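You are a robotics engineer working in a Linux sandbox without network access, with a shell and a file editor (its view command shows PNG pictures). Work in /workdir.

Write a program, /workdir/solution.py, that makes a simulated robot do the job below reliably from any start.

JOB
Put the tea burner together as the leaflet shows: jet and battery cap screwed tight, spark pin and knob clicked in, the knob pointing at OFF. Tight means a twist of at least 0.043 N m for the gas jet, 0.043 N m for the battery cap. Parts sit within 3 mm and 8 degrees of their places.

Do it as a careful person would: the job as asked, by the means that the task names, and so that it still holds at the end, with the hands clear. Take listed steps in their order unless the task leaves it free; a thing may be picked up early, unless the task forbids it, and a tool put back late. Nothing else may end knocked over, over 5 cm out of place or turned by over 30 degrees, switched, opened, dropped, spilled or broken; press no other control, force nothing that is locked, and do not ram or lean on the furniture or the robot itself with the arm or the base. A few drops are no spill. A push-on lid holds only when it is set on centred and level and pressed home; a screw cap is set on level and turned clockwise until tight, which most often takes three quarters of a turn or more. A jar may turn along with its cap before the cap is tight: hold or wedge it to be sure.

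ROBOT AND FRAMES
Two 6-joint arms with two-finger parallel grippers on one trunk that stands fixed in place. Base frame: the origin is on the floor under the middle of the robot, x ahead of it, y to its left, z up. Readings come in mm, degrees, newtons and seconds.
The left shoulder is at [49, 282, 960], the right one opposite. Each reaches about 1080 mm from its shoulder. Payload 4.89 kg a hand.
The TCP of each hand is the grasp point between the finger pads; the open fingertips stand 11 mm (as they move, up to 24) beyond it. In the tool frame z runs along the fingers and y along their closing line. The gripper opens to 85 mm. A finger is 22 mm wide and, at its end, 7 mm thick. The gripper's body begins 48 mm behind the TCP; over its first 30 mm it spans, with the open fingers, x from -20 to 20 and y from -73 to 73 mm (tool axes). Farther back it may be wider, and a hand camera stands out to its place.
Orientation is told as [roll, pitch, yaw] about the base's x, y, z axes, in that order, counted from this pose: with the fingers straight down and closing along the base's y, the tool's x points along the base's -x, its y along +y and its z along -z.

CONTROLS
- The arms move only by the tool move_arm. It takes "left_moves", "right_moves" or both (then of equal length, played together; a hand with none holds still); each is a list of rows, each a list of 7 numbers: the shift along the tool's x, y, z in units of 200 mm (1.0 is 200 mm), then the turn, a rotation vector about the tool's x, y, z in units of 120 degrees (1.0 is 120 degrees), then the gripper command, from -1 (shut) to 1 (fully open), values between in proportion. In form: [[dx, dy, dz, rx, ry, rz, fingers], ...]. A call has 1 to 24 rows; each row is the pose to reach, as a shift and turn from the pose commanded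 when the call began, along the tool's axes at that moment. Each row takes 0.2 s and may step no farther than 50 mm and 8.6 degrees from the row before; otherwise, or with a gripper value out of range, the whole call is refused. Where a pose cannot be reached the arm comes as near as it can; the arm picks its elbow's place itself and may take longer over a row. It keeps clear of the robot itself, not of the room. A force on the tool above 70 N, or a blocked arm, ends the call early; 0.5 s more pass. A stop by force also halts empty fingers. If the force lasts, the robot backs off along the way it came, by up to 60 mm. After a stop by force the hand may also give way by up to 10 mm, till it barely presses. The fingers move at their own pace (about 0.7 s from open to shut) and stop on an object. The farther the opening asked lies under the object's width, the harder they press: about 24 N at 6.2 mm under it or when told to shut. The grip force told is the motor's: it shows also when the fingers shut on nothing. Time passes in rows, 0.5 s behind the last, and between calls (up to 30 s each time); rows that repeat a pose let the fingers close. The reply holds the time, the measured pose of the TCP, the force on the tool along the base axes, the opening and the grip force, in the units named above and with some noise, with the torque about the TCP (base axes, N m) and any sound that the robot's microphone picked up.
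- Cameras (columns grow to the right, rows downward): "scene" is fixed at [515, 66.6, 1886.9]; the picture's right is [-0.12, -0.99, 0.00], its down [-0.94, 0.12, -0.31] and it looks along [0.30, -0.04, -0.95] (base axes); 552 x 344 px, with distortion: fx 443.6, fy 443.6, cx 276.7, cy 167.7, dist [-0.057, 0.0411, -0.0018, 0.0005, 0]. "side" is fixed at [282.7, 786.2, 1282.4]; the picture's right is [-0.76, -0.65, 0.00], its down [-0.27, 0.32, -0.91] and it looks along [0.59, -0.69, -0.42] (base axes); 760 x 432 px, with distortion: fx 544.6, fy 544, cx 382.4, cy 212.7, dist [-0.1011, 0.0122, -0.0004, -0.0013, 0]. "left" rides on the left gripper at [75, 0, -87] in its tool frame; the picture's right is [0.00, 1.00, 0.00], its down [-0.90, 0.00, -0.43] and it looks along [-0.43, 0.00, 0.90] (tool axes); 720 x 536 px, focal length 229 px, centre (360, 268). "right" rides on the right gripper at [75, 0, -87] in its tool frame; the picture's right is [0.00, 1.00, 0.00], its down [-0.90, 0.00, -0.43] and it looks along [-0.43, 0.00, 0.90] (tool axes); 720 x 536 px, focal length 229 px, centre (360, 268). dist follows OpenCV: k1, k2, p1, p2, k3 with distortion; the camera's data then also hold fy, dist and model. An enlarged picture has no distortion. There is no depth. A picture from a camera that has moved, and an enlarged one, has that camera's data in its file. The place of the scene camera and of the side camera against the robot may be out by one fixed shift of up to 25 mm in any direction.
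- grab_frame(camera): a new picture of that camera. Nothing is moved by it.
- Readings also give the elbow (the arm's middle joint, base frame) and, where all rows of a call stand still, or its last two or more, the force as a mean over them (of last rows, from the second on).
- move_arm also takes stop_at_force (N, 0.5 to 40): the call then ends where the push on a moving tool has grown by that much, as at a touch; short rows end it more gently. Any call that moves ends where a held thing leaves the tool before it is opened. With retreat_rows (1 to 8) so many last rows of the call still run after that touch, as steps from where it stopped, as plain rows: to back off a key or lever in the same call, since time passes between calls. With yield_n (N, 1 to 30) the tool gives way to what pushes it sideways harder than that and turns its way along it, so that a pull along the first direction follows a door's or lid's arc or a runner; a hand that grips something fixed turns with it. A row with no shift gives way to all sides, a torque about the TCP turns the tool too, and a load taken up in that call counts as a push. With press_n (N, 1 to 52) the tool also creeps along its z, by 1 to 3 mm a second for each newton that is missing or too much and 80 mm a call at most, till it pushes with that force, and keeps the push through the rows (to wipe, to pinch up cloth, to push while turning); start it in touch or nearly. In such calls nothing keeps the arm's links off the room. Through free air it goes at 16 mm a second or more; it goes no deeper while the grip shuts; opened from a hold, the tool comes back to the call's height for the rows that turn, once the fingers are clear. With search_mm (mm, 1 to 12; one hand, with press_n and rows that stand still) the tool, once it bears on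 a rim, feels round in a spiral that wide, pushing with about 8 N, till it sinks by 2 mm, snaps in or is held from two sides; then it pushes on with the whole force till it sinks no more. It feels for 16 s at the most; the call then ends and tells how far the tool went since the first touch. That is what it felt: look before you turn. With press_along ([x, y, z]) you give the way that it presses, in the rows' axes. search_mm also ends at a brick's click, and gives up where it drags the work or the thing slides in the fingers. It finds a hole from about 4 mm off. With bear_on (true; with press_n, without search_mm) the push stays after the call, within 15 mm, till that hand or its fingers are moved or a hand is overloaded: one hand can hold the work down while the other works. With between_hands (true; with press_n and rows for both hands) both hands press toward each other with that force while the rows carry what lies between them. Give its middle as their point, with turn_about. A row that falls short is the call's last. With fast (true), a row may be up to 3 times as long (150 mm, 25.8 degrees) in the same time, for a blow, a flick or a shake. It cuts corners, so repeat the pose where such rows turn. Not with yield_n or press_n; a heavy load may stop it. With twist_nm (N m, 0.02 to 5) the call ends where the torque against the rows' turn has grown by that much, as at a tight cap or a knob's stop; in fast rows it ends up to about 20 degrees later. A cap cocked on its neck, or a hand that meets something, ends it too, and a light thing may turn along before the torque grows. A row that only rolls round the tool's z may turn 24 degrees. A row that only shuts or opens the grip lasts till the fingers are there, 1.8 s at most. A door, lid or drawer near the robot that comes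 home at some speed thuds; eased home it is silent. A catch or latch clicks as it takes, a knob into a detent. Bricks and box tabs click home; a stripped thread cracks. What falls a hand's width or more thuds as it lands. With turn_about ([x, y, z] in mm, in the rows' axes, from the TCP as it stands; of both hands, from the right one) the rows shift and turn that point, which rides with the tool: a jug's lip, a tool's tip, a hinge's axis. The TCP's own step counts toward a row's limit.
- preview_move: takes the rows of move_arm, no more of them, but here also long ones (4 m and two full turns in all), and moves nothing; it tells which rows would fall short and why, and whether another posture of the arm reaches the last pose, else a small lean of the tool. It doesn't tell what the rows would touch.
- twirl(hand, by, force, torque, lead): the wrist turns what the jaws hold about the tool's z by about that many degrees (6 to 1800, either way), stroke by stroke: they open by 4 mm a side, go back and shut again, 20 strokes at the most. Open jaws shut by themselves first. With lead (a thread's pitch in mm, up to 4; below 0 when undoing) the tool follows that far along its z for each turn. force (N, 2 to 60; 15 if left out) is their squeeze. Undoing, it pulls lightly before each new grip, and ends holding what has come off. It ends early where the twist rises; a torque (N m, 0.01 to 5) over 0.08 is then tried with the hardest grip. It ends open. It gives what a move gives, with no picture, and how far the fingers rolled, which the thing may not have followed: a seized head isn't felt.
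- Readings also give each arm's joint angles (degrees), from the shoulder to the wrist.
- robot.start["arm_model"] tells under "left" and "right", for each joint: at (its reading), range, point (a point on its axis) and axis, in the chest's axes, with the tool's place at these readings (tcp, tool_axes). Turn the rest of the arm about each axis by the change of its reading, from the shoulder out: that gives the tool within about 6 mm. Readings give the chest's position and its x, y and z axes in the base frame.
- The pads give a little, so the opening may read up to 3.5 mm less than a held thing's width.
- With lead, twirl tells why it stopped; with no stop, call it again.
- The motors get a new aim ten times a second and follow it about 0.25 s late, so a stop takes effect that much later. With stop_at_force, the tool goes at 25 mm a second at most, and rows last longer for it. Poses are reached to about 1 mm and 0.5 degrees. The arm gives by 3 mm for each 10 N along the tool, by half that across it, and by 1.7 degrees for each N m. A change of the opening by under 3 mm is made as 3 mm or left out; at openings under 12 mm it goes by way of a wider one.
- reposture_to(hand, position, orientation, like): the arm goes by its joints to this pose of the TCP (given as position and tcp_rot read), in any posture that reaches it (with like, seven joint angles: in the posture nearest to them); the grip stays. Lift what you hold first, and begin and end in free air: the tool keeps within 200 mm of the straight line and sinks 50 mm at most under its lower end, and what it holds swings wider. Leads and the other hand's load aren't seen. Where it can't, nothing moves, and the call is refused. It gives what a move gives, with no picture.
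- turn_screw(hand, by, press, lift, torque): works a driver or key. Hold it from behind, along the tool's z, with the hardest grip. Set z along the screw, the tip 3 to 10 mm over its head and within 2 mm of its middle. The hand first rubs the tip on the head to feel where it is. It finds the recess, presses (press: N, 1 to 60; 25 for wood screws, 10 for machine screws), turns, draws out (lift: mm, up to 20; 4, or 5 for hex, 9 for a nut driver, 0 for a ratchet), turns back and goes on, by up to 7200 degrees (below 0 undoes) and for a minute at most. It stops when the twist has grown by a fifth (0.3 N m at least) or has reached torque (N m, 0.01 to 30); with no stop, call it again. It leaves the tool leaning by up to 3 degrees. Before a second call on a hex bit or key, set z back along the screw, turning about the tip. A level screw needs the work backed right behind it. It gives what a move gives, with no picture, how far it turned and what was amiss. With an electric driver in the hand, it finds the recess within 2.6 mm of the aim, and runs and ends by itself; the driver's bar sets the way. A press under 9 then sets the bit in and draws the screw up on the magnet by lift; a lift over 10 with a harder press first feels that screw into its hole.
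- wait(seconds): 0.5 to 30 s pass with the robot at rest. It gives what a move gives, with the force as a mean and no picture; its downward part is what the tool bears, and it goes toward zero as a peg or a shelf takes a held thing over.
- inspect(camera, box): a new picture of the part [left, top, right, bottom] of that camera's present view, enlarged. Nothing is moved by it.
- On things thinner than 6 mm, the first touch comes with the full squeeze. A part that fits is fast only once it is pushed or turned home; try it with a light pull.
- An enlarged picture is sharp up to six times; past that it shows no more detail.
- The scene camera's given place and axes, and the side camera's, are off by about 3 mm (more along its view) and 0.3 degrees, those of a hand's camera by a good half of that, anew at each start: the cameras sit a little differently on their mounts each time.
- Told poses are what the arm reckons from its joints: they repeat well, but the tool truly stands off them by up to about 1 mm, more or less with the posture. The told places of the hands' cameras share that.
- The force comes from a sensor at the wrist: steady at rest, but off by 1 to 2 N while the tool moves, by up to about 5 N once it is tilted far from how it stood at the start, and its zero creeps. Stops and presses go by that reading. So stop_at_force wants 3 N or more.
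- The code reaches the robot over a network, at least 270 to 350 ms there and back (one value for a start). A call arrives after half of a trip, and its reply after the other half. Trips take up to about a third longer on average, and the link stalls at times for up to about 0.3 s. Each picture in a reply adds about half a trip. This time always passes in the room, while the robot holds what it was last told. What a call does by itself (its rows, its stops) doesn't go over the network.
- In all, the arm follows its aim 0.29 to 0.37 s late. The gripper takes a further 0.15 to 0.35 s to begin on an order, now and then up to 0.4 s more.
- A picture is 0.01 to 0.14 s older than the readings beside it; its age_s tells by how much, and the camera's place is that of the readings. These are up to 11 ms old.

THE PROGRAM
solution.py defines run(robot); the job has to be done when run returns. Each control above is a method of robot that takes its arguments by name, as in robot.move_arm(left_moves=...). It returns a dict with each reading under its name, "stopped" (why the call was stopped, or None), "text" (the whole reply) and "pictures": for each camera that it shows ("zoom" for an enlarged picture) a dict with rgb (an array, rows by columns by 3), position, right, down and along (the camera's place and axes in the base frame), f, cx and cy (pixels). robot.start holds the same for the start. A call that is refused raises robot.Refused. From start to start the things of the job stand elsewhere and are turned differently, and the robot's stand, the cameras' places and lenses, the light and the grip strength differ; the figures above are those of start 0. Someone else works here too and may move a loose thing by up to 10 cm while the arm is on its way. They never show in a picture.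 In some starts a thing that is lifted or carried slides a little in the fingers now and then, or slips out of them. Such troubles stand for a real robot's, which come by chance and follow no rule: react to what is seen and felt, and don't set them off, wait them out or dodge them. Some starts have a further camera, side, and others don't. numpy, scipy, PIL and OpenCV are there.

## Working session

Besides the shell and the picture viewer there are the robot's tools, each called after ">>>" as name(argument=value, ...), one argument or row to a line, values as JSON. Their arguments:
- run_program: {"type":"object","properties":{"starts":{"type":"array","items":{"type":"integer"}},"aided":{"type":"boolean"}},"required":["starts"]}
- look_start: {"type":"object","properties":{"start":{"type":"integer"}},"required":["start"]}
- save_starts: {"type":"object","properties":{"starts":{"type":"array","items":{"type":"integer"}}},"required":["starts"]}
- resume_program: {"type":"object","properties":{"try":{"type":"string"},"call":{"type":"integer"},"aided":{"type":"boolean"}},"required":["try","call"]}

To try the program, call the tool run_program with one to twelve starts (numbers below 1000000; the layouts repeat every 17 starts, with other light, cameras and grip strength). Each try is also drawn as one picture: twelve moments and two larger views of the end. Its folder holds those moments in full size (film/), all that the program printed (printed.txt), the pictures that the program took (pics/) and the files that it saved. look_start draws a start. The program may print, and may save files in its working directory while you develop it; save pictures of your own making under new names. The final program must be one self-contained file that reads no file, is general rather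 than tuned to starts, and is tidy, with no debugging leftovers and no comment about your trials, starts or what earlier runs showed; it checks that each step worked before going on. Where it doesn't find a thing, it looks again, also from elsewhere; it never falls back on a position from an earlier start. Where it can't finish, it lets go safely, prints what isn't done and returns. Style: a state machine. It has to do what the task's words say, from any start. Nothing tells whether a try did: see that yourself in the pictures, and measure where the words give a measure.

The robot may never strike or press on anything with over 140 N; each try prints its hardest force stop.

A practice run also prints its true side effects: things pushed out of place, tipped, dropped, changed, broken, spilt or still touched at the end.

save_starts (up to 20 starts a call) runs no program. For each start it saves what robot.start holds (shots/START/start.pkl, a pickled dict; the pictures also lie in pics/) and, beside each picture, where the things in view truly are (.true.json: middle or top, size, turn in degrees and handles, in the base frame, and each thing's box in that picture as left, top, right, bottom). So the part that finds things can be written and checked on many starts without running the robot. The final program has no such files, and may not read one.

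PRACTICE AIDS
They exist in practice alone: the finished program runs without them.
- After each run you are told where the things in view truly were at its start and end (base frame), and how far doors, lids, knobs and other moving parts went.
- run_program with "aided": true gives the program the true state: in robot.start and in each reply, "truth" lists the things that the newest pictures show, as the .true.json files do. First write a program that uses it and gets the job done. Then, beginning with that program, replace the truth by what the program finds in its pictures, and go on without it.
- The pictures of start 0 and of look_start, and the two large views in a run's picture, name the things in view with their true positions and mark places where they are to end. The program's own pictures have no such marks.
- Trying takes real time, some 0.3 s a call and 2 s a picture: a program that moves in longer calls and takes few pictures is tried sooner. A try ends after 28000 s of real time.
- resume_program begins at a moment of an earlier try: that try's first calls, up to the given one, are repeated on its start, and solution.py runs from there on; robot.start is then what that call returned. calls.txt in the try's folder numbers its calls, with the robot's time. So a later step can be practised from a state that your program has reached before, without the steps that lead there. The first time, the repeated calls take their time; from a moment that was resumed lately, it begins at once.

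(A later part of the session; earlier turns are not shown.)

```bash
cd /workdir/dev && ls -la && wc -l p*.py dbg.py && cat build.sh mk.sh && cat p1_geometry.py p2_shapes.py
```

```text
total 340
drwxr-xr-x 3 agent agent  4096 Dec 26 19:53 .
drwxr-xr-x 8 agent agent  4096 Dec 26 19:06 ..
-rw-r--r-- 1 agent agent   584 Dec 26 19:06 aid.py
-rw-r--r-- 1 agent agent    56 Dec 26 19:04 build.sh
-rw-r--r-- 1 agent agent  2520 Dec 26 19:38 c1.py
-rw-r--r-- 1 agent agent 74628 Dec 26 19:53 core.py
-rw-r--r-- 1 agent agent  4744 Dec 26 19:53 dbg.py
-rw-r--r-- 1 agent agent  3291 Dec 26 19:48 dv.py
-rw-r--r-- 1 agent agent   435 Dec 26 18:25 e1.py
-rw-r--r-- 1 agent agent  1522 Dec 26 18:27 e2.py
-rw-r--r-- 1 agent agent  1136 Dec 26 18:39 e3.py
-rw-r--r-- 1 agent agent  1055 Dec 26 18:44 e4.py
-rw-r--r-- 1 agent agent  1233 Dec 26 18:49 e5.py
-rw-r--r-- 1 agent agent  1871 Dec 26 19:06 fake.py
-rw-r--r-- 1 agent agent   504 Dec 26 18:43 kin0.py
-rw-r--r-- 1 agent agent  2761 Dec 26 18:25 lib0.py
-rw-r--r-- 1 agent agent  1012 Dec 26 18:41 m1.py
-rw-r--r-- 1 agent agent   369 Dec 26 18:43 m2.py
-rw-r--r-- 1 agent agent   874 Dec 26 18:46 m3.py
-rw-r--r-- 1 agent agent  1270 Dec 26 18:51 m4.py
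-rw-r--r-- 1 agent agent  2091 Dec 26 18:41 meas.py
-rw-r--r-- 1 agent agent   401 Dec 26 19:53 mk.sh
-rw-r--r-- 1 agent agent   846 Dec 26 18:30 mont.py
drwxr-xr-x 2 agent agent  4096 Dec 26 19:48 old
-rw-r--r-- 1 agent agent  1894 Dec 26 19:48 p1_geometry.py
-rw-r--r-- 1 agent agent  5470 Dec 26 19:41 p2_shapes.py
-rw-r--r-- 1 agent agent  3365 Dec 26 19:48 p3_parts.py
-rw-r--r-- 1 agent agent  8311 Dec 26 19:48 p4_vision.py
-rw-r--r-- 1 agent agent 11608 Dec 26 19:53 p5_arm.py
-rw-r--r-- 1 agent agent 10026 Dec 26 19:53 p6_plan.py
-rw-r--r-- 1 agent agent 10486 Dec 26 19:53 p7_survey.py
-rw-r--r-- 1 agent agent 18724 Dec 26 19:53 p8_job.py
-rw-r--r-- 1 agent agent   119 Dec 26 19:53 resume.py
-rw-r--r-- 1 agent agent  1282 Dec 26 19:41 s1.py
-rw-r--r-- 1 agent agent  1534 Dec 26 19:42 s2.py
-rw-r--r-- 1 agent agent   845 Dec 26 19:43 s3.py
-rw-r--r-- 1 agent agent  1147 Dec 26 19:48 s4.py
-rw-r--r-- 1 agent agent   965 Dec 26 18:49 t1.py
-rw-r--r-- 1 agent agent  1007 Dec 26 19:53 t10.py
-rw-r--r-- 1 agent agent  1225 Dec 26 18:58 t2.py
-rw-r--r-- 1 agent agent   831 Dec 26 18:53 t3.py
-rw-r--r-- 1 agent agent   761 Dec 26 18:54 t4.py
-rw-r--r-- 1 agent agent   931 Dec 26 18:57 t5.py
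-rw-r--r-- 1 agent agent  1538 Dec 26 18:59 t6.py
-rw-r--r-- 1 agent agent  1029 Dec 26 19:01 t7.py
-rw-r--r-- 1 agent agent  1051 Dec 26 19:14 t8.py
-rw-r--r-- 1 agent agent  1060 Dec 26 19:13 t9.py
-rw-r--r-- 1 agent agent   385 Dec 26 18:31 vs.py
-rw-r--r-- 1 agent agent   730 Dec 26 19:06 x1.py
-rw-r--r-- 1 agent agent  2239 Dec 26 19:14 x2.py
-rw-r--r-- 1 agent agent  4535 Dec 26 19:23 x3.py
-rw-r--r-- 1 agent agent   573 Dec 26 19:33 x4.py
   82 p1_geometry.py
  129 p2_shapes.py
   53 p3_parts.py
  154 p4_vision.py
  245 p5_arm.py
  211 p6_plan.py
  191 p7_survey.py
  373 p8_job.py
   67 dbg.py
 1505 total
cd /workdir/dev; cat p1*.py dbg.py p[2-9]*.py > core.py
# mk.sh [experiment.py] [checkpoint.pkl]
cd /workdir/dev; sh build.sh; cat core.py > ../solution.py
if [ -n "$2" ]; then python -c "
import base64,zlib;print('import base64,zlib\nCK=pickle.loads(zlib.decompress(base64.b64decode(%r)))'%base64.b64encode(zlib.compress(open('$2','rb').read())))" >> ../solution.py; fi
if [ -n "$1" ]; then cat $1 >> ../solution.py; fi
python -m py_compile ../solution.py
"""Puts the tea burner together as its leaflet shows.

Lengths are in mm, angles in degrees, and a pose is a 4 x 4 matrix in the base frame.
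"""
import copy
import functools
import math
from dataclasses import dataclass

import cv2
import numpy as np
from scipy.spatial.transform import Rotation

# ---------------------------------------------------------------- poses

UP = np.array([0.0, 0.0, 1.0])
FINGERS_DOWN = np.diag([-1.0, 1.0, -1.0, 1.0])
NO_POINTS = np.zeros((0, 3))


def shift(x=0.0, y=0.0, z=0.0):
    pose = np.eye(4)
    pose[:3, 3] = x, y, z
    return pose


def turn(x=0.0, y=0.0, z=0.0):
    """The pose turned by this rotation vector."""
    pose = np.eye(4)
    pose[:3, :3] = cv2.Rodrigues(np.radians([x, y, z]).astype(float))[0]
    return pose


def turn_of(pose):
    return np.degrees(Rotation.from_matrix(pose[:3, :3]).as_rotvec())


def inv(pose):
    return np.linalg.inv(pose)


def moved(pose, points):
    return np.asarray(points, float) @ pose[:3, :3].T + pose[:3, 3]


def turned_about(pose, point, rotation):
    return shift(*point) @ rotation @ shift(*-np.asarray(point, float)) @ pose


def norm(vector):
    return float(np.linalg.norm(vector))


def unit(vectors):
    vectors = np.asarray(vectors, float)
    return vectors / (np.linalg.norm(vectors, axis=-1, keepdims=True) + 1e-12)


def wrap(angle, period=360.0):
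    return (angle + period / 2) % period - period / 2


def heading(vector):
    return math.degrees(math.atan2(vector[1], vector[0]))


def angle_between(a, b):
    return math.degrees(math.acos(np.clip(unit(a) @ unit(b), -1.0, 1.0)))


def tilt_of(pose):
    return angle_between(pose[:3, 2], UP)


def swing(a, b):
    """The shortest turn that takes direction a to direction b."""
    axis = np.cross(a, b)
    if norm(axis) < 1e-9:
        axis = np.cross(a, [0.6, 0.8, 0.0])
    return turn(*unit(axis) * angle_between(a, b))


# ---------------------------------------------------------------- shapes

TABLE, BLACK, GREY, YELLOW, RED, BLUE = range(6)


class Shape:
    """A solid as surface points with their paint, sharp edges, and round walls.

    An edge point is four vectors: its place, its tangent and the normals of the faces that meet there.
    """

    def __init__(self, *pieces):
        self.points = np.zeros((0, 3))
        self.paint = np.zeros(0, int)
        self.edges = np.zeros((0, 4, 3))
        self.walls = []
        for piece in pieces:
            self.add(piece.points, piece.paint, piece.edges, piece.walls)

    def add(self, points=(), paint=0, edges=(), walls=()):
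        points = np.reshape(points, (-1, 3))
        self.points = np.vstack([self.points, points])
        self.paint = np.concatenate([self.paint, np.broadcast_to(paint, len(points))])
        self.edges = np.vstack([self.edges, np.reshape(edges, (-1, 4, 3))])
        self.walls += list(walls)
        return self

    def at(self, pose):
        walls = [(pose @ frame, a, b) for frame, a, b in self.walls]
        return Shape().add(moved(pose, self.points), self.paint, moved_edges(pose, self.edges), walls)

    def around(self, *angles):
        return Shape(*[self.at(turn(z=a)) for a in angles])

    def where(self, keep):
        on_face = keep(self.points)
        return Shape().add(self.points[on_face], self.paint[on_face], self.edges[keep(self.edges[:, 0])], self.walls)

    def outline(self, eye):
        """The edges that face the eye, with the sides of the round walls."""
        facing = (self.edges[:, 2:] * unit(eye - self.edges[:, :1])).sum(2).max(1) > 0
        edges = [self.edges[facing]]
        for frame, (r0, z0), (r1, z1) in self.walls:
            ex, ey, ez = moved(inv(frame), eye)
            cosine = (r0 + (r1 - r0) * (ez - z0) / (z1 - z0)) / max(math.hypot(ex, ey), 1e-6)
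            for side in (-1, 1) if abs(cosine) < 1 else ():
                bearing = turn(z=heading([ex, ey]) + side * math.degrees(math.acos(cosine)))
                normal = [z1 - z0, 0, r0 - r1]
                edges.append(moved_edges(frame @ bearing, edge_line([r0, 0, z0], [r1, 0, z1], normal, normal)))
        return np.vstack(edges)


def moved_edges(pose, edges):
    edges = edges @ pose[:3, :3].T
    edges[:, 0] += pose[:3, 3]
    return edges


def spaced(a, b, step):
    a, b = np.asarray(a, float), np.asarray(b, float)
    count = max(1, math.ceil(norm(b - a) / step))
    return a + np.outer((np.arange(count) + 0.5) / count, b - a)


def edge_line(a, b, *normals):
    return np.stack(np.broadcast_arrays(spaced(a, b, 0.8), unit(np.subtract(b, a)), *unit(normals)), 1)


def circle(radius, z, step):
    a = np.linspace(0, 2 * np.pi, max(8, math.ceil(2 * np.pi * radius / step)), endpoint=False)
    return np.stack([radius * np.cos(a), radius * np.sin(a), np.full(len(a), float(z))], 1)


def lathe(paint, *profile, step=0.7):
    """A profile of (radius, height) corners turned round z; an outer wall runs upward."""
    shape = Shape()
    faces = {}
    for a, b in zip(profile, profile[1:]):
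        shape.add(np.vstack([circle(r, z, step) for r, z in [a, *spaced(a, b, step), b]]), paint)
        if b[1] > a[1] + 1.5:
            shape.add(walls=[(np.eye(4), a, b)])
        for corner in (a, b):
            faces.setdefault(corner, []).append(unit([b[1] - a[1], a[0] - b[0]]))
    for (r, z), normals in faces.items():
        if r > 0:
            rim = circle(r, z, 0.8)
            outward = unit(rim * [1, 1, 0])
            sides = [n[0] * outward + n[1] * UP for n in (normals[0], normals[-1])]
            shape.add(edges=np.stack([rim, np.cross(UP, outward), *sides], 1))
    return shape


def prism(paint, corners, z0, z1, step=0.7, upright_edges=True):
    """A convex outline, counterclockwise, drawn up from z0 to z1."""
    shape = Shape()
    corners = np.array(corners, float)
    ends = np.roll(corners, -1, 0)
    normals = unit(np.cross(np.pad(ends - corners, ((0, 0), (0, 1))), UP))
    spans = [spaced([a], [b], step)[:, 0] for a, b in zip(corners.min(0), corners.max(0))]
    face = np.stack(np.meshgrid(*spans), -1).reshape(-1, 2)
    heights = np.linspace(z0, z1, math.ceil((z1 - z0) / step) + 1)
    for a, b, normal, before in zip(corners, ends, normals, np.roll(normals, 1, 0)):
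        face = face[(face - a) @ normal[:2] <= 0]
        side = np.vstack([a, spaced(a, b, step)])
        shape.add(np.column_stack([np.tile(side, (len(heights), 1)), np.repeat(heights, len(side))]), paint)
        shape.add(edges=edge_line((*a, z0), (*b, z0), normal, -UP))
        shape.add(edges=edge_line((*a, z1), (*b, z1), normal, UP))
        if upright_edges:
            shape.add(edges=edge_line((*a, z0), (*a, z1), normal, before))
    for z in (z0, z1):
        shape.add(np.column_stack([face, np.full(len(face), float(z))]), paint)
    return shape


def box(paint, x0, x1, y0, y1, z0, z1, step=0.7):
    return prism(paint, [(x0, y0), (x1, y0), (x1, y1), (x0, y1)], z0, z1, step)


def hexagon(across_flats):
    return [moved(turn(z=a), [across_flats / math.sqrt(3), 0, 0])[:2] for a in range(30, 390, 60)]


def rounded(x0, x1, y0, y1, radius):
    middles = [(x1 - radius, y1 - radius), (x0 + radius, y1 - radius),
               (x0 + radius, y0 + radius), (x1 - radius, y0 + radius)]
    return [moved(shift(*m) @ turn(z=90 * k + a), [radius, 0, 0])[:2]
            for k, m in enumerate(middles) for a in (0, 30, 60, 90)]
```

```bash
cd /workdir/dev && cat p3_parts.py p4_vision.py
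```

```text
# ---------------------------------------------------------------- the things of the job
# Each shape stands on z = 0. The body's origin is under its burner, and x points to its back.

DECK = 70.0
PIN_SOCKET = (36.0, 0.0)
VALVE = (-133.0, -60.0)
BATTERY_TUBE = (-133.0, 65.0)
DIAGONALS = (45, 135, 225, 315)

BODY = Shape(
    prism(GREY, rounded(-169.3, 100.7, -115, 115, 12.5), 8, DECK, 1.4, upright_edges=False),
    lathe(YELLOW, (6, 0), (6, 27), (0, 27)).at(shift(100, -70, 32) @ turn(y=90)),
    Shape(
        lathe(GREY, (15.9, 0), (15.9, 2.2), (15.1, 3), (9, 3)),
        lathe(YELLOW, (9, 3), (9, 12.2), (8.2, 13), (2.8, 13), (2.8, 16.5), (2, 18.3), (0, 18.3)),
        lathe(BLACK, (6.5, 0.6), (6.5, 8.3), (3.2, 8.3), (2.3, 7.4)).at(shift(*PIN_SOCKET)),
        lathe(GREY, (7.8, 0), (7.8, 4.8), (5.3, 4.9), (4.4, 4)).at(shift(78)).around(*DIAGONALS),
        lathe(GREY, (8, 0), (8, 7.3), (7.1, 8.3), (3, 8.3)).at(shift(*VALVE)),
        lathe(YELLOW, (3, 8.3), (3, 19), (2.1, 20.2), (0, 20.2)).at(shift(*VALVE)),
        lathe(BLACK, (10.5, 0), (10.5, 12), (8.8, 12), (7.8, 11), (7.8, 0)).at(shift(*BATTERY_TUBE)),
    ).at(shift(z=DECK)))

SHAPES = {
    'body': BODY,
    'gas jet': Shape(prism(YELLOW, hexagon(14.2), 0, 10), prism(YELLOW, hexagon(9.6), 10, 11.5).where(lambda p: p[:, 2] > 11.4)),
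    'drip ring': Shape(
        lathe(GREY, (53, 0), (63.5, 5.5), (65.5, 16), (63.2, 16), (61.3, 8), (52.4, 2.4), (16.8, 2.4))
        .where(lambda p: np.hypot(p[:, 0] - PIN_SOCKET[0], p[:, 1]) > 7.3),
        lathe(GREY, (7.3, 2.4), (7.2, 2.4)).at(shift(*PIN_SOCKET))),
    'spark pin': Shape(
        lathe(GREY, (0, 0), (1.75, 0), (1.75, 7), (5, 7), (5, 32), (4, 33), (1, 33), (1, 39), (0, 39))),
    'burner cup': lathe(GREY, (9.5, 0), (15, 0), (15, 11.5), (29, 22), (29, 33), (26, 33), (25, 32), (25, 25), (9.5, 25), (9.5, 0)),
    'flame ring': lathe(YELLOW, (18, 0), (24.4, 0), (24.4, 6), (29, 6), (29, 16), (19, 16), (18, 15), (18, 0)),
    'burner cap': lathe(BLACK, (0, 0), (17.2, 0), (17.2, 6), (27, 6), (27, 11), (0, 12)),
    'pan support': Shape(
        lathe(BLACK, (74.5, 9), (81.5, 9), (81.5, 16), (74.5, 16), (74.5, 9)),
        Shape(lathe(BLACK, (0, 0), (3.3, 0), (3.3, 9)).at(shift(78)), box(BLACK, 73, 83, -2.5, 2.5, 16, 52),
              box(BLACK, 37.5, 83, -2.5, 2.5, 52, 64)).around(*DIAGONALS)),
    'trivet': Shape(
        lathe(GREY, (45, 7), (52, 7), (52, 13), (45, 13), (45, 7)),
        box(GREY, 15.5, 51, -2.3, 2.3, 11, 21).around(0, 90, 180, 270),
        Shape(box(GREY, 45, 52, 3.5, 8, 0, 7), box(GREY, 45, 52, -8, -3.5, 0, 7)).around(*DIAGONALS)),
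    'knob collar': lathe(RED, (8.5, 0), (24, 0), (24, 8), (9.3, 8), (8.5, 7), (8.5, 0)),
    'gas knob': Shape(lathe(BLACK, (0, 0), (19, 0), (19, 8), (0, 8)), box(BLACK, -18.5, 18.5, -5.6, 5.6, 8, 25),
                      box(GREY, 3, 17, -1.5, 1.5, 25.9, 26)),
    'battery': Shape(lathe(BLUE, (0, 0), (7.1, 0), (7.1, 34)), lathe(YELLOW, (7.1, 34), (7.1, 49), (2.7, 49)),
                     lathe(GREY, (2.7, 49), (2.7, 50), (0, 50))),
    'battery cap': lathe(BLACK, (11.5, 0), (15, 0), (15, 22), (13, 24), (0, 24)),
    'block': Shape(box(YELLOW, -50, 50, -25, 25, 0, 22).where(lambda p: np.hypot(p[:, 0] + 26, p[:, 1]) > 7.5),
                   lathe(YELLOW, (7.6, 22), (7.5, 22)).at(shift(-26)), lathe(YELLOW, (2.5, 22), (2.4, 22)).at(shift(26))),
}


# ---------------------------------------------------------------- fitting shapes to pictures

class View:
    """A picture with its camera; the camera's x is right, y is down and z is along."""

    def __init__(self, picture, camera, fingers=NO_POINTS):
        self.rgb = np.ascontiguousarray(picture['rgb'])
        self.height, self.width = self.rgb.shape[:2]
        self.focal = float(picture['f'])
        self.centre = np.array([picture['cx'] - 0.5, picture['cy'] - 0.5])
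        if camera is None: #DBG
            camera = np.eye(4); camera[:3, :3] = np.array([picture['right'], picture['down'], picture['along']], float).T; camera[:3, 3] = picture['position'] #DBG
        self.axes, self.eye = camera[:3, :3].T, camera[:3, 3]
        self.tone = np.log(cv2.GaussianBlur(self.rgb.astype(np.float32), (0, 0), 0.8) + 20)
        self.fingers = fingers
        self.cell, self.screen = 1.0, 1e6

    def project(self, points):
        """Pixels and depths of points."""
        local = (points - self.eye) @ self.axes.T
        depth = np.maximum(local[..., 2], 1.0)
        return self.centre + self.focal * local[..., :2] / depth[..., None], depth

    def inside(self, pixels, margin=0):
        return np.all((pixels >= margin) & (pixels <= [self.width - 1 - margin, self.height - 1 - margin]), -1)

    def depth_map(self, cloud, fatten):
        pixels, depth = self.project(cloud)
        keep = self.inside(pixels) & (depth > 1)
        columns, rows = (pixels[keep] / self.cell).astype(int).T
        nearest = np.full((int(self.height / self.cell) + 1, int(self.width / self.cell) + 1), 1e6, np.float32)
        np.minimum.at(nearest, (rows, columns), depth[keep].astype(np.float32))
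        return cv2.erode(nearest, np.ones((2 * fatten + 1,) * 2, np.uint8))

    def toward(self, pose, past=()):
        """This view, made ready to look at a thing that the fingers and the clouds may hide."""
        view = copy.copy(self)
        view.cell = float(np.clip(self.focal / self.project(pose[:3, 3])[1], 1.0, 20.0))
        view.screen = np.minimum(view.depth_map(self.fingers, 2), view.depth_map(np.vstack([NO_POINTS, *past]), 1))
        return view

    def shows(self, points, solid):
        """Which points are in the picture, and hidden neither by the solid nor by anything else."""
        pixels, depth = self.project(points)
        nearest = np.minimum(self.depth_map(solid, 0), self.screen)
        columns, rows = np.clip((pixels / self.cell).astype(int), 0, np.subtract(nearest.shape[::-1], 1)).T
        return self.inside(pixels, 4) & (depth < nearest[rows, columns] + 1.5)

    def visible_edges(self, shape, pose):
        edges = moved_edges(pose, shape.outline(moved(inv(pose), self.eye)))
        edges = edges[np.abs((unit(edges[:, 0] - self.eye) * edges[:, 1]).sum(1)) < 0.95]
        return edges[self.shows(edges[:, 0] + 1.2 * unit(edges[:, 2] + edges[:, 3]), moved(pose, shape.points))]


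class EdgeScan:
    """The strength of the picture's edges along the normal of each visible model edge."""

    def __init__(self, view, edges, pivot, motions, reach):
        points, tangents = edges[:, 0], edges[:, 1]
        pixels, depth = view.project(points)
        along = (view.project(points + 0.1 * tangents)[0] - pixels) * 10
        normals = unit(along)[:, ::-1] * [1, -1]
        self.scale = view.focal / np.median(depth)
        self.step = max(0.5, self.scale / 8)
        self.half = int(reach * self.scale / self.step) + 8
        self.offsets = np.arange(-self.half, self.half + 1) * self.step
        grid = (pixels[:, None] + self.offsets[None, :, None] * normals[:, None]).astype(np.float32)
        tone = cv2.remap(view.tone, grid[..., 0], grid[..., 1], cv2.INTER_LINEAR, borderMode=cv2.BORDER_REPLICATE)
        lag = max(1, round(1.0 / self.step))
        slope = np.linalg.norm(np.roll(tone, -lag, 1) - np.roll(tone, lag, 1), axis=2)
        slope[:, :lag] = slope[:, -lag:] = 0
        side = 3 * lag
        ridge = np.maximum(slope - 0.5 * np.minimum(np.roll(slope, side, 1), np.roll(slope, -side, 1)), 0)
        self.strength = (ridge ** 2 / (ridge ** 2 + 0.15 ** 2)).astype(np.float32)
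        peak = (slope > np.roll(slope, 1, 1)) & (slope >= np.roll(slope, -1, 1))
        before, after = np.roll(slope, 1, 1), np.roll(slope, -1, 1)
        self.peak_weight = self.strength * peak
        self.peak_at = self.offsets + self.step * peak * (after - before) / (2 * np.maximum(2 * slope - before - after, 1e-6))
        velocity = [m[:3] + np.cross(np.radians(m[3:]), points - pivot) for m in motions]
        self.gain = np.stack([((view.project(points + 0.05 * v)[0] - pixels) * normals).sum(1) * 20 for v in velocity], 1)

    def scores(self, trials, blur):
        """Mean edge strength for each row of trial motions."""
        width = 2 * int(blur * self.scale / self.step) + 1
        strength = cv2.blur(cv2.dilate(self.peak_weight, np.ones((1, width), np.uint8)), (width, 1))
        at = np.clip(np.rint(trials @ self.gain.T / self.step).astype(int) + self.half, 0, 2 * self.half)
        return strength[np.arange(len(strength)), at].mean(1)

    def pull(self, motion, softness):
        """For each edge point, how firmly and to what offset the picture draws it."""
        sigma = max(softness * self.scale, 0.6)
        weight = self.peak_weight * np.exp(-0.5 * ((self.peak_at - (self.gain @ motion)[:, None]) / sigma) ** 2)
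        total = weight.sum(1)
        return total / (total + 0.15) / sigma ** 2, (weight * self.peak_at).sum(1) / (total + 1e-9), total


def motions_of(frame=np.eye(4), **spreads):
    """Free motions along (x, y, z) and about (a, b, c) a frame's axes, each as long as its expected size."""
    rows = np.zeros((len(spreads), 6))
    for row, (name, spread) in zip(rows, spreads.items()):
        k = 'xyzabc'.index(name)
        row[k // 3 * 3:k // 3 * 3 + 3] = frame[:3, k % 3] * spread
    return rows


def fit_shape(view, shape, pose, motions, search=0, pivot=None, most=700):
    """Moves a shape by the free motions till its edges lie on the picture's.

    The first `search` motions are tried over their whole range before all are refined.
    Returns the pose and the share of the visible edges that the picture bears out.
    """
    pivot = moved(pose, shape.points.mean(0)) if pivot is None else pivot
    radius = np.linalg.norm(moved(pose, shape.edges[:, 0]) - pivot, axis=1).mean()
    travel = np.linalg.norm(motions[:, :3], axis=1) + np.radians(np.linalg.norm(motions[:, 3:], axis=1)) * radius
    total = np.zeros(len(motions))

    def posed(amounts):
        motion = amounts @ motions
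        return shift(*motion[:3]) @ turned_about(pose, pivot, turn(*motion[3:]))

    def scan(reach):
        seen = view.visible_edges(shape, posed(total))
        if len(seen) < 20:
            return None
        seen = seen[np.linspace(0, len(seen) - 1, min(most, len(seen))).astype(int)]
        return EdgeScan(view, seen, pivot + (total @ motions)[:3], motions, reach)

    span = 1.0
    while search and span * travel[:search].max() > 0.8:
        edges = scan(span * norm(travel[:search]))
        if edges is None:
            return pose, 0.0
        count = {1: 12, 2: 12, 3: 7}.get(search, 3)
        grain = max(span * travel[:search].max() / count, 0.4)
        axes = [np.linspace(-span, span, 2 * math.ceil(span * t / grain) + 1) for t in travel[:search]]
        trials = np.stack(np.meshgrid(*axes), -1).reshape(-1, search)
        trials = np.pad(trials, ((0, 0), (0, len(motions) - search)))
        score = edges.scores(trials, grain * 0.6) - 0.01 * ((trials + total) ** 2).sum(1)
        total += trials[score.argmax()]
        span *= 0.35 if grain > 0.4 else 0.0
    for softness in ((0.8, 0.5), (0.35, 0.25)):
        edges = scan(3.0)
        if edges is None:
            return pose, 0.0
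        step = np.zeros(len(motions))
        for soft in np.repeat(softness, 8):
            weight, target, found = edges.pull(step, soft)
            weight = weight * min(1.0, 40 / len(weight))
            normal = edges.gain.T @ (edges.gain * weight[:, None]) + np.eye(len(motions))
            step = np.linalg.solve(normal, edges.gain.T @ (weight * target) - total)
        total += step
    return posed(total), float(np.minimum(edges.pull(step, 0.4)[2], 1).mean())
```

```bash
cd /workdir/dev && cat p5_arm.py p6_plan.py
```

```text
# ---------------------------------------------------------------- the gripper and the arm

WIDE_OPEN = 85.0
SHUT = 0.0
PAD = 11.0
CRUISE = 80.0


def tip_reach(opening):
    """How far the fingertips stand beyond the TCP."""
    return math.sqrt(57.5 ** 2 - (opening / 2 - 5.65) ** 2) - 32.8


def lattice(x0, x1, y0, y1, z0, z1, step):
    """Points on the faces of a box."""
    spans = [np.linspace(a, b, math.ceil(abs(b - a) / step) + 1) for a, b in ((x0, x1), (y0, y1), (z0, z1))]
    points = np.stack(np.meshgrid(*spans), -1).reshape(-1, 3)
    return points[np.any((points == [x0, y0, z0]) | (points == [x1, y1, z1]), axis=1)]


@functools.lru_cache(64)
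def gripper_points(opening, step):
    """The gripper in the tool frame; the farther from the tips, the coarser."""
    inner, tip = opening / 2, tip_reach(opening)
    finger = np.vstack([
        lattice(-PAD, PAD, inner, inner + 7, tip - 37, tip, step),
        lattice(-7.5, 7.5, inner + 7, inner + 13.5, tip - 25, tip - 7, step * 1.5),
        lattice(-7.5, 7.5, inner + 7, inner + 16, tip - 40, tip - 25, step * 1.5),
        lattice(-19, 19, inner, inner + 19, tip - 55, tip - 36, step * 2),
        lattice(-19, 19, inner / 2, inner + 30, tip - 70, tip - 48, step * 2)])
    return np.vstack([finger, finger * [1, -1, 1], lattice(-20, 20, -70, 70, -95, -48, step * 3)])


HOUSING = np.vstack([
    *[circle(40, z, 20) for z in range(-95, -300, -30)],
    lattice(-55, -37, -18, 18, -120, -80, 18), lattice(58, 98, -17, 17, -120, -81, 12)])


def pad_edges(opening):
    """The edges of the finger pads that the hand's own camera sees."""
    inner, tip = opening / 2, tip_reach(opening) - 0.5
    lines = [((PAD, inner + y, tip - 35), (PAD, inner + y, tip - 5)) for y in (1.7, 6.8)] + [
        ((PAD, inner + 1.7, tip - 37), (PAD, inner + 6.8, tip - 37)),
        ((10, inner, tip - 1.3), (10, inner + 6.8, tip - 1.3)),
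        ((-7, inner, tip), (7, inner, tip)),
        ((-PAD, inner, tip - 35), (-PAD, inner, tip - 5))]
    edges = np.vstack([edge_line(*np.multiply(line, [1, side, 1]), -UP, -UP) for line in lines for side in (-1, 1)])
    return Shape().add(edges[:, 0], GREY, edges)


def rows_between(a, b, length=45.0, angle=8.0):
    """How many rows it takes from pose a to pose b."""
    return max(norm(b[:3, 3] - a[:3, 3]) / length, norm(turn_of(inv(a) @ b)) / angle)


def between(a, b, share):
    pose = a @ turn(*turn_of(inv(a) @ b) * share)
    pose[:3, 3] = a[:3, 3] + share * (b[:3, 3] - a[:3, 3])
    return pose


def paced(path, length=45.0, angle=8.0):
    """Evenly spaced rows along a path of poses, without its first."""
    marks = np.cumsum([0.0] + [rows_between(a, b, length, angle) + 1e-9 for a, b in zip(path, path[1:])])
    at = np.interp(np.linspace(0, marks[-1], math.ceil(marks[-1]) + 1)[1:], marks, range(len(path)))
    first = np.minimum(at.astype(int), len(path) - 2)
    return [between(path[k], path[k + 1], t - k) for k, t in zip(first, at)]


def raised(pose, height):
    return shift(z=height) @ pose


class Readings:
    """The robot, with the newest of each of its readings."""

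    def __init__(self, robot):
        self.robot = robot
        self.latest = dict(robot.start)

    def call(self, control, **arguments):
        reply = getattr(self.robot, control)(**arguments)
        self.latest.update(reply)
        debug.called(control, arguments, reply) #DBG
        return reply


class Hand:
    """One arm with its gripper and its camera."""

    ARM, WRIST, TOOL, SIDESTEP = 817.0, 100.0, 242.0, 134.0

    def __init__(self, readings, name):
        self.readings, self.name = readings, name
        self.base = np.add(readings.latest['chest position'], readings.latest['arm_model'][name]['point'][0])
        self.side = math.copysign(1.0, self.base[1])
        self.asked = WIDE_OPEN
        picture = readings.latest['pictures'][name]
        camera = shift(*picture['position'])
        camera[:3, :3] = np.transpose([picture['right'], picture['down'], picture['along']])
        self.mount = inv(self.pose) @ camera
        self.lens = View(picture, camera)
        self.calibrate(self.lens.toward(self.pose))

    def calibrate(self, view):
        """Finds where the camera truly sits from how it sees the finger pads."""
        seen, score = fit_shape(view, pad_edges(self.opening), self.pose, motions_of(self.pose, x=5, y=5, z=6), search=3)
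        if score > 0.45:
            self.mount = inv(seen) @ self.pose @ self.mount
        debug.say('calibrated', self.name, self.mount[:3, 3], score) #DBG

    def reading(self, key):
        return self.readings.latest[f'{self.name}_{key}']

    @property
    def pose(self):
        roll, pitch, yaw = self.reading('tcp_rot')
        return shift(*self.reading('position')) @ turn(z=yaw) @ turn(y=pitch) @ turn(x=roll) @ FINGERS_DOWN

    @property
    def opening(self):
        return float(self.reading('grip_width'))

    @property
    def force(self):
        return np.array(self.reading('wrist_force'), float)

    def bearing(self, points):
        """The heading of the arm's plane, in radians, with the wrist at these points."""
        x, y = np.moveaxis(points[..., :2] - self.base[:2], -1, 0)
        return np.arctan2(y, x) + self.side * np.arcsin(self.SIDESTEP / np.maximum(np.hypot(x, y), 200))

    def posture(self, poses):
        """For tool poses: the reach to spare, the last joint's angle, and the places of the wrist's joints."""
        x, z = poses[..., :3, 0], poses[..., :3, 2]
        third = poses[..., :3, 3] - self.TOOL * z
        bearing = self.bearing(third)
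        across = np.stack([-np.sin(bearing), np.cos(bearing), 0 * bearing], -1)
        link = unit(np.cross(z, across))
        second = third - self.WRIST * link
        first = second + self.side * self.SIDESTEP * across
        roll = np.degrees(np.arctan2((np.cross(x, link) * z).sum(-1), -(link * x).sum(-1)))
        return self.ARM - np.linalg.norm(first - self.base, axis=-1), roll, np.stack([first, second, third], -2)

    def within_reach(self, pose, spare=6.0):
        """The pose, drawn toward the shoulder as far as need be."""
        short = max(spare - self.posture(pose)[0], 0.0)
        return shift(*unit((self.base - pose[:3, 3]) * [1, 1, 0]) * short * 1.1) @ pose

    def blend(self, start, goal):
        """Poses from start to goal that turn the way the last joint allows."""
        leans, yaws = [], []
        for pose in (start, goal):
            lean = swing(-UP, pose[:3, 2])
            _, roll, wrist = self.posture(pose)
            nearest = math.degrees(self.bearing(wrist[2])) - roll
            leans.append(turn_of(lean))
            yaws.append(nearest + wrap(heading(-(inv(lean) @ pose)[:3, 0]) - nearest))
        count = 2 + math.ceil(max(rows_between(start, goal, 15, 5), abs(yaws[1] - yaws[0]) / 8))
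        return [shift(*place) @ turn(*lean) @ turn(z=yaw) @ FINGERS_DOWN for place, lean, yaw in zip(
            np.linspace(start[:3, 3], goal[:3, 3], count), np.linspace(*leans, count), np.linspace(*yaws, count))]

    def play(self, poses, opening=None, **options):
        """Runs the tool through the poses, a row for each. Returns whether it was stopped on the way."""
        self.asked = self.asked if opening is None else opening
        fingers = float(np.clip(2 * self.asked / WIDE_OPEN - 1, -1, 1))
        pace = (140, 24) if options.get('fast') else (49, 8.5)
        for _ in range(len(poses) // 5 + 3):
            poses = paced([self.pose, poses[0]], *pace) + list(poses[1:])
            steps = [inv(self.pose) @ pose for pose in poses[:24]]
            count = next((k for k, step in enumerate(steps) if norm(turn_of(step)) > 165), len(steps))
            rows = [[*map(float, step[:3, 3] / 200), *map(float, turn_of(step) / 120), fingers] for step in steps[:count]]
            if self.readings.call('move_arm', **{f'{self.name}_moves': rows}, **options)['stopped']:
                return True
            poses = poses[count:]
            if not poses:
                return False
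        return True

    def go(self, *goals, opening=None, **options):
        return self.play(paced([self.pose, *goals]), opening, **options)

    def set_fingers(self, opening):
        self.play([self.pose], opening)

    def rise(self, height):
        return self.go(self.within_reach(raised(self.pose, height), 2))

    def press_down(self, force, search):
        """Pushes straight down, feeling round for the way in."""
        self.play([self.pose] * 3, press_n=force, search_mm=search, press_along=[float(k) for k in -self.pose[2, :3]])

    def route(self, goal, relief, load=NO_POINTS, fast=False):
        """Rows that rise, cross over everything in the way, and come straight down on the goal."""
        start = self.pose
        bulk = np.vstack([gripper_points(round(self.opening), 4), gripper_points(round(self.asked), 4), HOUSING, load])
        path = self.blend(start, goal)
        for _ in range(2):
            path = [path[0], *map(self.within_reach, path[1:-1]), path[-1]]
            poses = np.array(path)
            from_ends = np.min([np.linalg.norm((poses - end)[:, :2, 3], axis=1) for end in (start, goal)], 0)
            heights = poses[:, 2, 3]
            clearance = heights + (poses[:, 2, :3] @ bulk.T).min(1) - relief.table
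            lifts = np.maximum(relief.overlap(poses, bulk, ROOMY) + 14, np.minimum(2 * from_ends, CRUISE) - clearance).clip(0)
            path = [raised(pose, lift) for pose, lift in zip(path, arch(heights + lifts) - heights)]
        pace = (70, 15) if fast else (45, 8)
        rise, descent = ([*paced(ends, *pace)] if rows_between(*ends) > 0.02 else []
                         for ends in ([start, path[0]], [path[-1], goal]))
        across = paced(path, *pace)
        return rise + rise[-1:] + across + across[-1:] + descent + descent[-1:]

    def travel(self, goal, relief, load=NO_POINTS, opening=None):
        """Goes to a pose over everything in the way. Returns whether it was stopped."""
        fast = len(load) == 0
        self.asked = self.asked if opening is None else opening
        return self.play(self.route(goal, relief, load, fast), **({'fast': True} if fast else {}))

    def look(self, points=None, margin=8.0):
        """A picture from this hand, enlarged round the points."""
        camera = self.pose @ self.mount
        frame = np.array([self.lens.width, self.lens.height], float)
        middle, size = frame / 2, frame
        if points is not None:
            local = moved(inv(camera), points)
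            depth = np.maximum(local[:, 2:], 20)
            low, high = (np.clip(extreme(frame / 2 + self.lens.focal * (local[:, :2] + sign * margin) / depth, 0), 0, frame)
                         for extreme, sign in ((np.min, -1), (np.max, 1)))
            size = frame * max(((high - low) / frame).max(), 1 / 6)
            middle = np.clip((low + high) / 2, size / 2, frame - size / 2)
        corners = [int(round(edge)) for edge in (*middle - size / 2, *middle + size / 2)]
        picture = self.readings.call('inspect', camera=self.name, box=corners)['pictures']['zoom']
        view = View(picture, camera, moved(self.pose, gripper_points(round(self.opening), 1.2)))
        debug.looked(self, view) #DBG
        return view


def arch(heights):
    """The lowest curve over the heights that never sags."""
    heights = np.array(heights, float)
    for a in range(len(heights)):
        for b in range(a + 2, len(heights)):
            heights[a:b + 1] = np.maximum(heights[a:b + 1], np.linspace(heights[a], heights[b], b - a + 1))
    return heights


# ---------------------------------------------------------------- the parts and their grips

ROUND = tuple(range(0, 360, 15))
SIXTHS = tuple(range(0, 360, 60))
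QUARTERS = (0, 90, 180, 270)
BOTH_WAYS = (0, 180)
LEANS = (0, 6, -6, 12, -12, 18, -18, 25, -25, 33, -33)
STEEP_LEANS = (0, 18, -18, 36, -36, 45, -45, 54, -54)


@dataclass
class Grip:
    """A way to hold a part: the tool's pose in the part's frame, and the openings on it and round it."""
    tool: np.ndarray
    width: float
    opening: float
    cost: float


def pinches(point, width, floor, yaws=(0,), leans=LEANS, roll=0.0, cost=0.0, rest=np.eye(4)):
    """Grips whose pads meet the part round a point, and reach down to the floor's height.

    They are laid out for the part resting as `rest` has it, at yaw 0 closing along y.
    """
    grips = []
    for lean in leans:
        sine, cosine = abs(math.sin(math.radians(lean))), math.cos(math.radians(lean))
        depth = point[2] - floor
        behind = depth * sine / cosine
        ahead = min(depth * cosine / max(sine, 1e-6), 2 * PAD / cosine - behind)
        corner = shift(x=(ahead - behind) / 2, z=-depth)
        pad = corner @ turn(y=abs(lean)) @ shift(x=-PAD, z=tip_reach(width)) @ FINGERS_DOWN
        pad = turn(z=180) @ pad @ turn(z=180) if lean < 0 else pad
        for yaw in yaws:
            tool = inv(rest) @ shift(*point) @ turn(z=yaw) @ turn(x=roll) @ pad
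            grips += [Grip(tool, width, min(width + gap, WIDE_OPEN), cost + extra) for gap, extra in ((16, 0), (8, 1.5))]
    return grips


def about_axis(grips, angles):
    return [Grip(turn(z=a) @ g.tool, g.width, g.opening, g.cost) for a in angles for g in grips]


def lying(radius, length):
    """The pose of a rod lying along x with its middle over the origin."""
    return shift(z=radius) @ turn(y=90) @ shift(z=-length / 2)


def on_deck(x, y, z):
    return shift(x, y, DECK + z)


@dataclass
class Part:
    """One step of the leaflet."""
    name: str
    seat: np.ndarray            # its pose on the body
    entry: float                # how far over its seat it begins to go in
    symmetry: tuple             # the turns about its axis that leave it alike
    grips: list
    mate: str = 'body'          # what it is aimed by
    proud: float = 0.0          # how far over its seat it stays till it is clicked or screwed home
    pitch: float = 0.0          # of its thread, if it has one
    rests: tuple = (np.eye(4),)  # how it may lie on the table

    @property
    def shape(self):
        return SHAPES[self.name]


PIN_LYING, BATTERY_LYING = lying(5, 39), lying(7.1, 50)
PIN_IN_BLOCK = shift(26, 0, 15)
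PARTS = {part.name: part for part in (
    Part('gas jet', on_deck(0, 0, 13), 5.5, SIXTHS, pinches((0, 0, 6), 14.2, 1.8, yaws=(90,)), proud=3.5, pitch=1.0),
    Part('drip ring', on_deck(0, 0, 0), 9, (0,),
         about_axis(pinches((0, 63.6, 12), 4.8, 7.5, roll=-9) + pinches((0, 63.6, 12), 4.8, 7.5, (180,), roll=9), ROUND)),
    Part('spark pin', on_deck(*PIN_SOCKET, 1.3), 7.5, ROUND,
         pinches((0, 0, 26), 10, 17)
         + pinches((3, 0, 5), 10, 1, BOTH_WAYS, STEEP_LEANS, rest=PIN_LYING)
         + [grip for y in (-5.5, 5.5) for grip in pinches((0, y, 5), 39, 1, (90, 270), (0,), cost=2, rest=PIN_LYING)],
         proud=2.0, rests=(PIN_LYING,)),
    Part('burner cup', on_deck(0, 0, 3), 11, ROUND, pinches((0, 0, 27), 58, 20)),
    Part('flame ring', on_deck(0, 0, 30), 7, ROUND, pinches((0, 0, 11.5), 58, 7.2), 'burner cup'),
    Part('burner cap', on_deck(0, 0, 40), 7, ROUND, pinches((0, 0, 9), 54, 7.0), 'flame ring'),
    Part('pan support', on_deck(0, 0, 0.5), 5, QUARTERS,
         about_axis(pinches((0, 60, 58), 45.5, 46, BOTH_WAYS) + pinches((72, 0, 54), 5, 40, BOTH_WAYS, cost=3), (45,))),
    Part('trivet', on_deck(0, 0, 57.5), 8, QUARTERS, pinches((29, 0, 16), 4.6, 10, BOTH_WAYS), 'pan support'),
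    Part('knob collar', on_deck(*VALVE, 0), 9, ROUND, pinches((0, 0, 5), 48, 1.5)),
    Part('gas knob', on_deck(*VALVE, 8.5), 12, (0,), pinches((0, 0, 19), 11.5, 13, BOTH_WAYS), proud=2.0),
    Part('battery', on_deck(*BATTERY_TUBE, -24), 36, ROUND,
         pinches((0, 0, 44), 14.2, 39) + pinches((17, 0, 7.1), 14.2, 2.5, BOTH_WAYS, STEEP_LEANS, rest=BATTERY_LYING),
         rests=(np.eye(4), BATTERY_LYING)),
    Part('battery cap', on_deck(*BATTERY_TUBE, 4), 10, ROUND, pinches((0, 0, 16), 30, 10), proud=3.0, pitch=2.0),
)}


# ---------------------------------------------------------------- planning a carry

TIGHT, SNUG, EASY, ROOMY, WRIST_ROOM = 1.5, 4.5, 10.5, 19.5, 60.0
REGRIP_COST = 5.0


class Relief:
    """The height of whatever stands on the table, cell by cell."""

    CELL, CORNER, SIZE = 1.5, np.array([350.0, -900.0]), np.array([700, 1200])

    def __init__(self, table, clouds):
        self.table = table
        self.heights = np.full(self.SIZE, table, np.float32)
        self.grown = {}
        for cloud in clouds:
            np.maximum.at(self.heights, self.cells(cloud), cloud[:, 2].astype(np.float32))

    def cells(self, points):
        at = np.clip(((points[..., :2] - self.CORNER) / self.CELL).astype(int), 0, self.SIZE - 1)
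        return at[..., 0], at[..., 1]

    def under(self, points, margin):
        """The greatest height within the margin round each point."""
        if margin not in self.grown:
            width = 2 * round(margin / self.CELL) + 1
            form = cv2.MORPH_ELLIPSE if margin < ROOMY else cv2.MORPH_RECT
            self.grown[margin] = cv2.dilate(self.heights, cv2.getStructuringElement(form, (width, width)))
        return self.grown[margin][self.cells(points)]

    def overlap(self, poses, points, margin):
        """For each pose, how far it must rise for the points that ride with it to be clear."""
        world = points @ np.swapaxes(poses[..., :3, :3], -1, -2) + poses[..., None, :3, 3]
        return (self.under(world, margin) - world[..., 2]).max(-1)

    def room(self, points):
        """How far each point is from the nearest thing."""
        bare = (self.heights < self.table + 1).astype(np.uint8)
        return cv2.distanceTransform(bare, cv2.DIST_L2, 5)[self.cells(points)] * self.CELL


def strain(hand, poses, grip, relief):
    """How awkward each tool pose is for the hand, and infinite where it can't be had."""
    spare, roll, wrist = hand.posture(poses)
    tilt = np.degrees(np.arccos(np.clip(-poses[:, 2, 2], -1, 1)))
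    cost = np.where((spare > 8) & (np.abs(roll) < 163) & (tilt < 58), (roll / 130) ** 2 + (tilt / 20) ** 2, np.inf)
    cost[(relief.under(wrist, WRIST_ROOM) + WRIST_ROOM > wrist[..., 2]).any(1)] = np.inf
    left = np.flatnonzero(np.isfinite(cost))
    if len(left):
        poses = poses[left]
        fingers = np.vstack([gripper_points(round(grip.opening), 4), gripper_points(round(grip.width), 4)])
        lifted = poses.copy()
        lifted[:, 2, 3] += np.maximum(relief.overlap(poses, np.vstack([fingers, HOUSING]), ROOMY) + 14, 45)
        spare = hand.posture(lifted)[0]
        hits = (relief.overlap(poses, fingers, TIGHT) > -0.3) | (relief.overlap(poses, HOUSING, EASY) > -5)
        cost[left] += (np.where(hits | (spare < 3), np.inf, np.maximum(25 - spare, 0) / 12)
                       + 2.5 * (relief.overlap(poses, fingers, SNUG) > 0) + 0.8 * (relief.overlap(poses, fingers, EASY) > 0)
                       + 1.5 * (relief.overlap(poses, HOUSING, ROOMY) > -15))
    return cost


def best_turn(hand, grip, pose, angles, relief):
    """Of a part's poses turned by these angles, the one that suits the grip best, after its cost."""
    poses = np.array([pose @ turn(z=a) for a in angles])
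    costs = strain(hand, poses @ grip.tool, grip, relief)
    return costs.min(), poses[costs.argmin()]


def best_seat(hand, grip, part, seat, relief):
    """The same at the part's seat; a part that is screwed on goes where a long stroke begins."""
    if not part.pitch:
        return best_turn(hand, grip, seat, part.symmetry, relief)
    poses = np.array([seat @ turn(z=-a) for a in ROUND])
    costs = strain(hand, poses @ grip.tool, grip, relief)
    ahead = np.array([np.roll(costs, -k) for k in range(len(ROUND))])
    length = np.isfinite(np.cumsum(ahead, 0)).sum(0)
    costs = np.where(length > 6, costs.min() + 40 / np.maximum(length, 1), np.inf)
    return costs.min(), poses[costs.argmin()]


@dataclass
class Move:
    """One carry of a part by one hand: to its seat, or to a place where it can be gripped anew."""
    hand: Hand
    grip: Grip
    source: np.ndarray
    target: np.ndarray
    final: bool


def plan_move(hands, part, pose, seat, relief, rests):
    """The first carry of the easiest way to the seat; `rests` yields poses to put the part down in."""
    picks, places, best, move = [], [], np.inf, None
    for hand in hands:
        for grip in part.grips:
            taking, source = best_turn(hand, grip, pose, part.symmetry, relief)
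            placing, target = best_seat(hand, grip, part, seat, relief)
            picks.append((taking + grip.cost, hand, grip, source))
            places.append((placing + grip.cost, hand, grip))
            if taking + placing + grip.cost < best:
                best, move = taking + placing + grip.cost, Move(hand, grip, source, target, True)
    picks, places = ([o for o in sorted(options, key=lambda o: o[0])[:12] if np.isfinite(o[0])] for options in (picks, places))
    if not picks or not places or best <= picks[0][0] + places[0][0] + REGRIP_COST:
        debug.say('   cost', best) #DBG
        return move
    for rest, cost in rests:
        cost += REGRIP_COST + min(placing + best_turn(hand, grip, rest, part.symmetry, relief)[0] for placing, hand, grip in places)
        for taking, hand, grip, source in picks if cost + picks[0][0] < best else ():
            dropping, target = best_turn(hand, grip, rest, part.symmetry, relief)
            if taking + dropping + cost < best:
                best, move = taking + dropping + cost, Move(hand, grip, source, target, False)
    debug.say('   cost', best) #DBG
    return move
```

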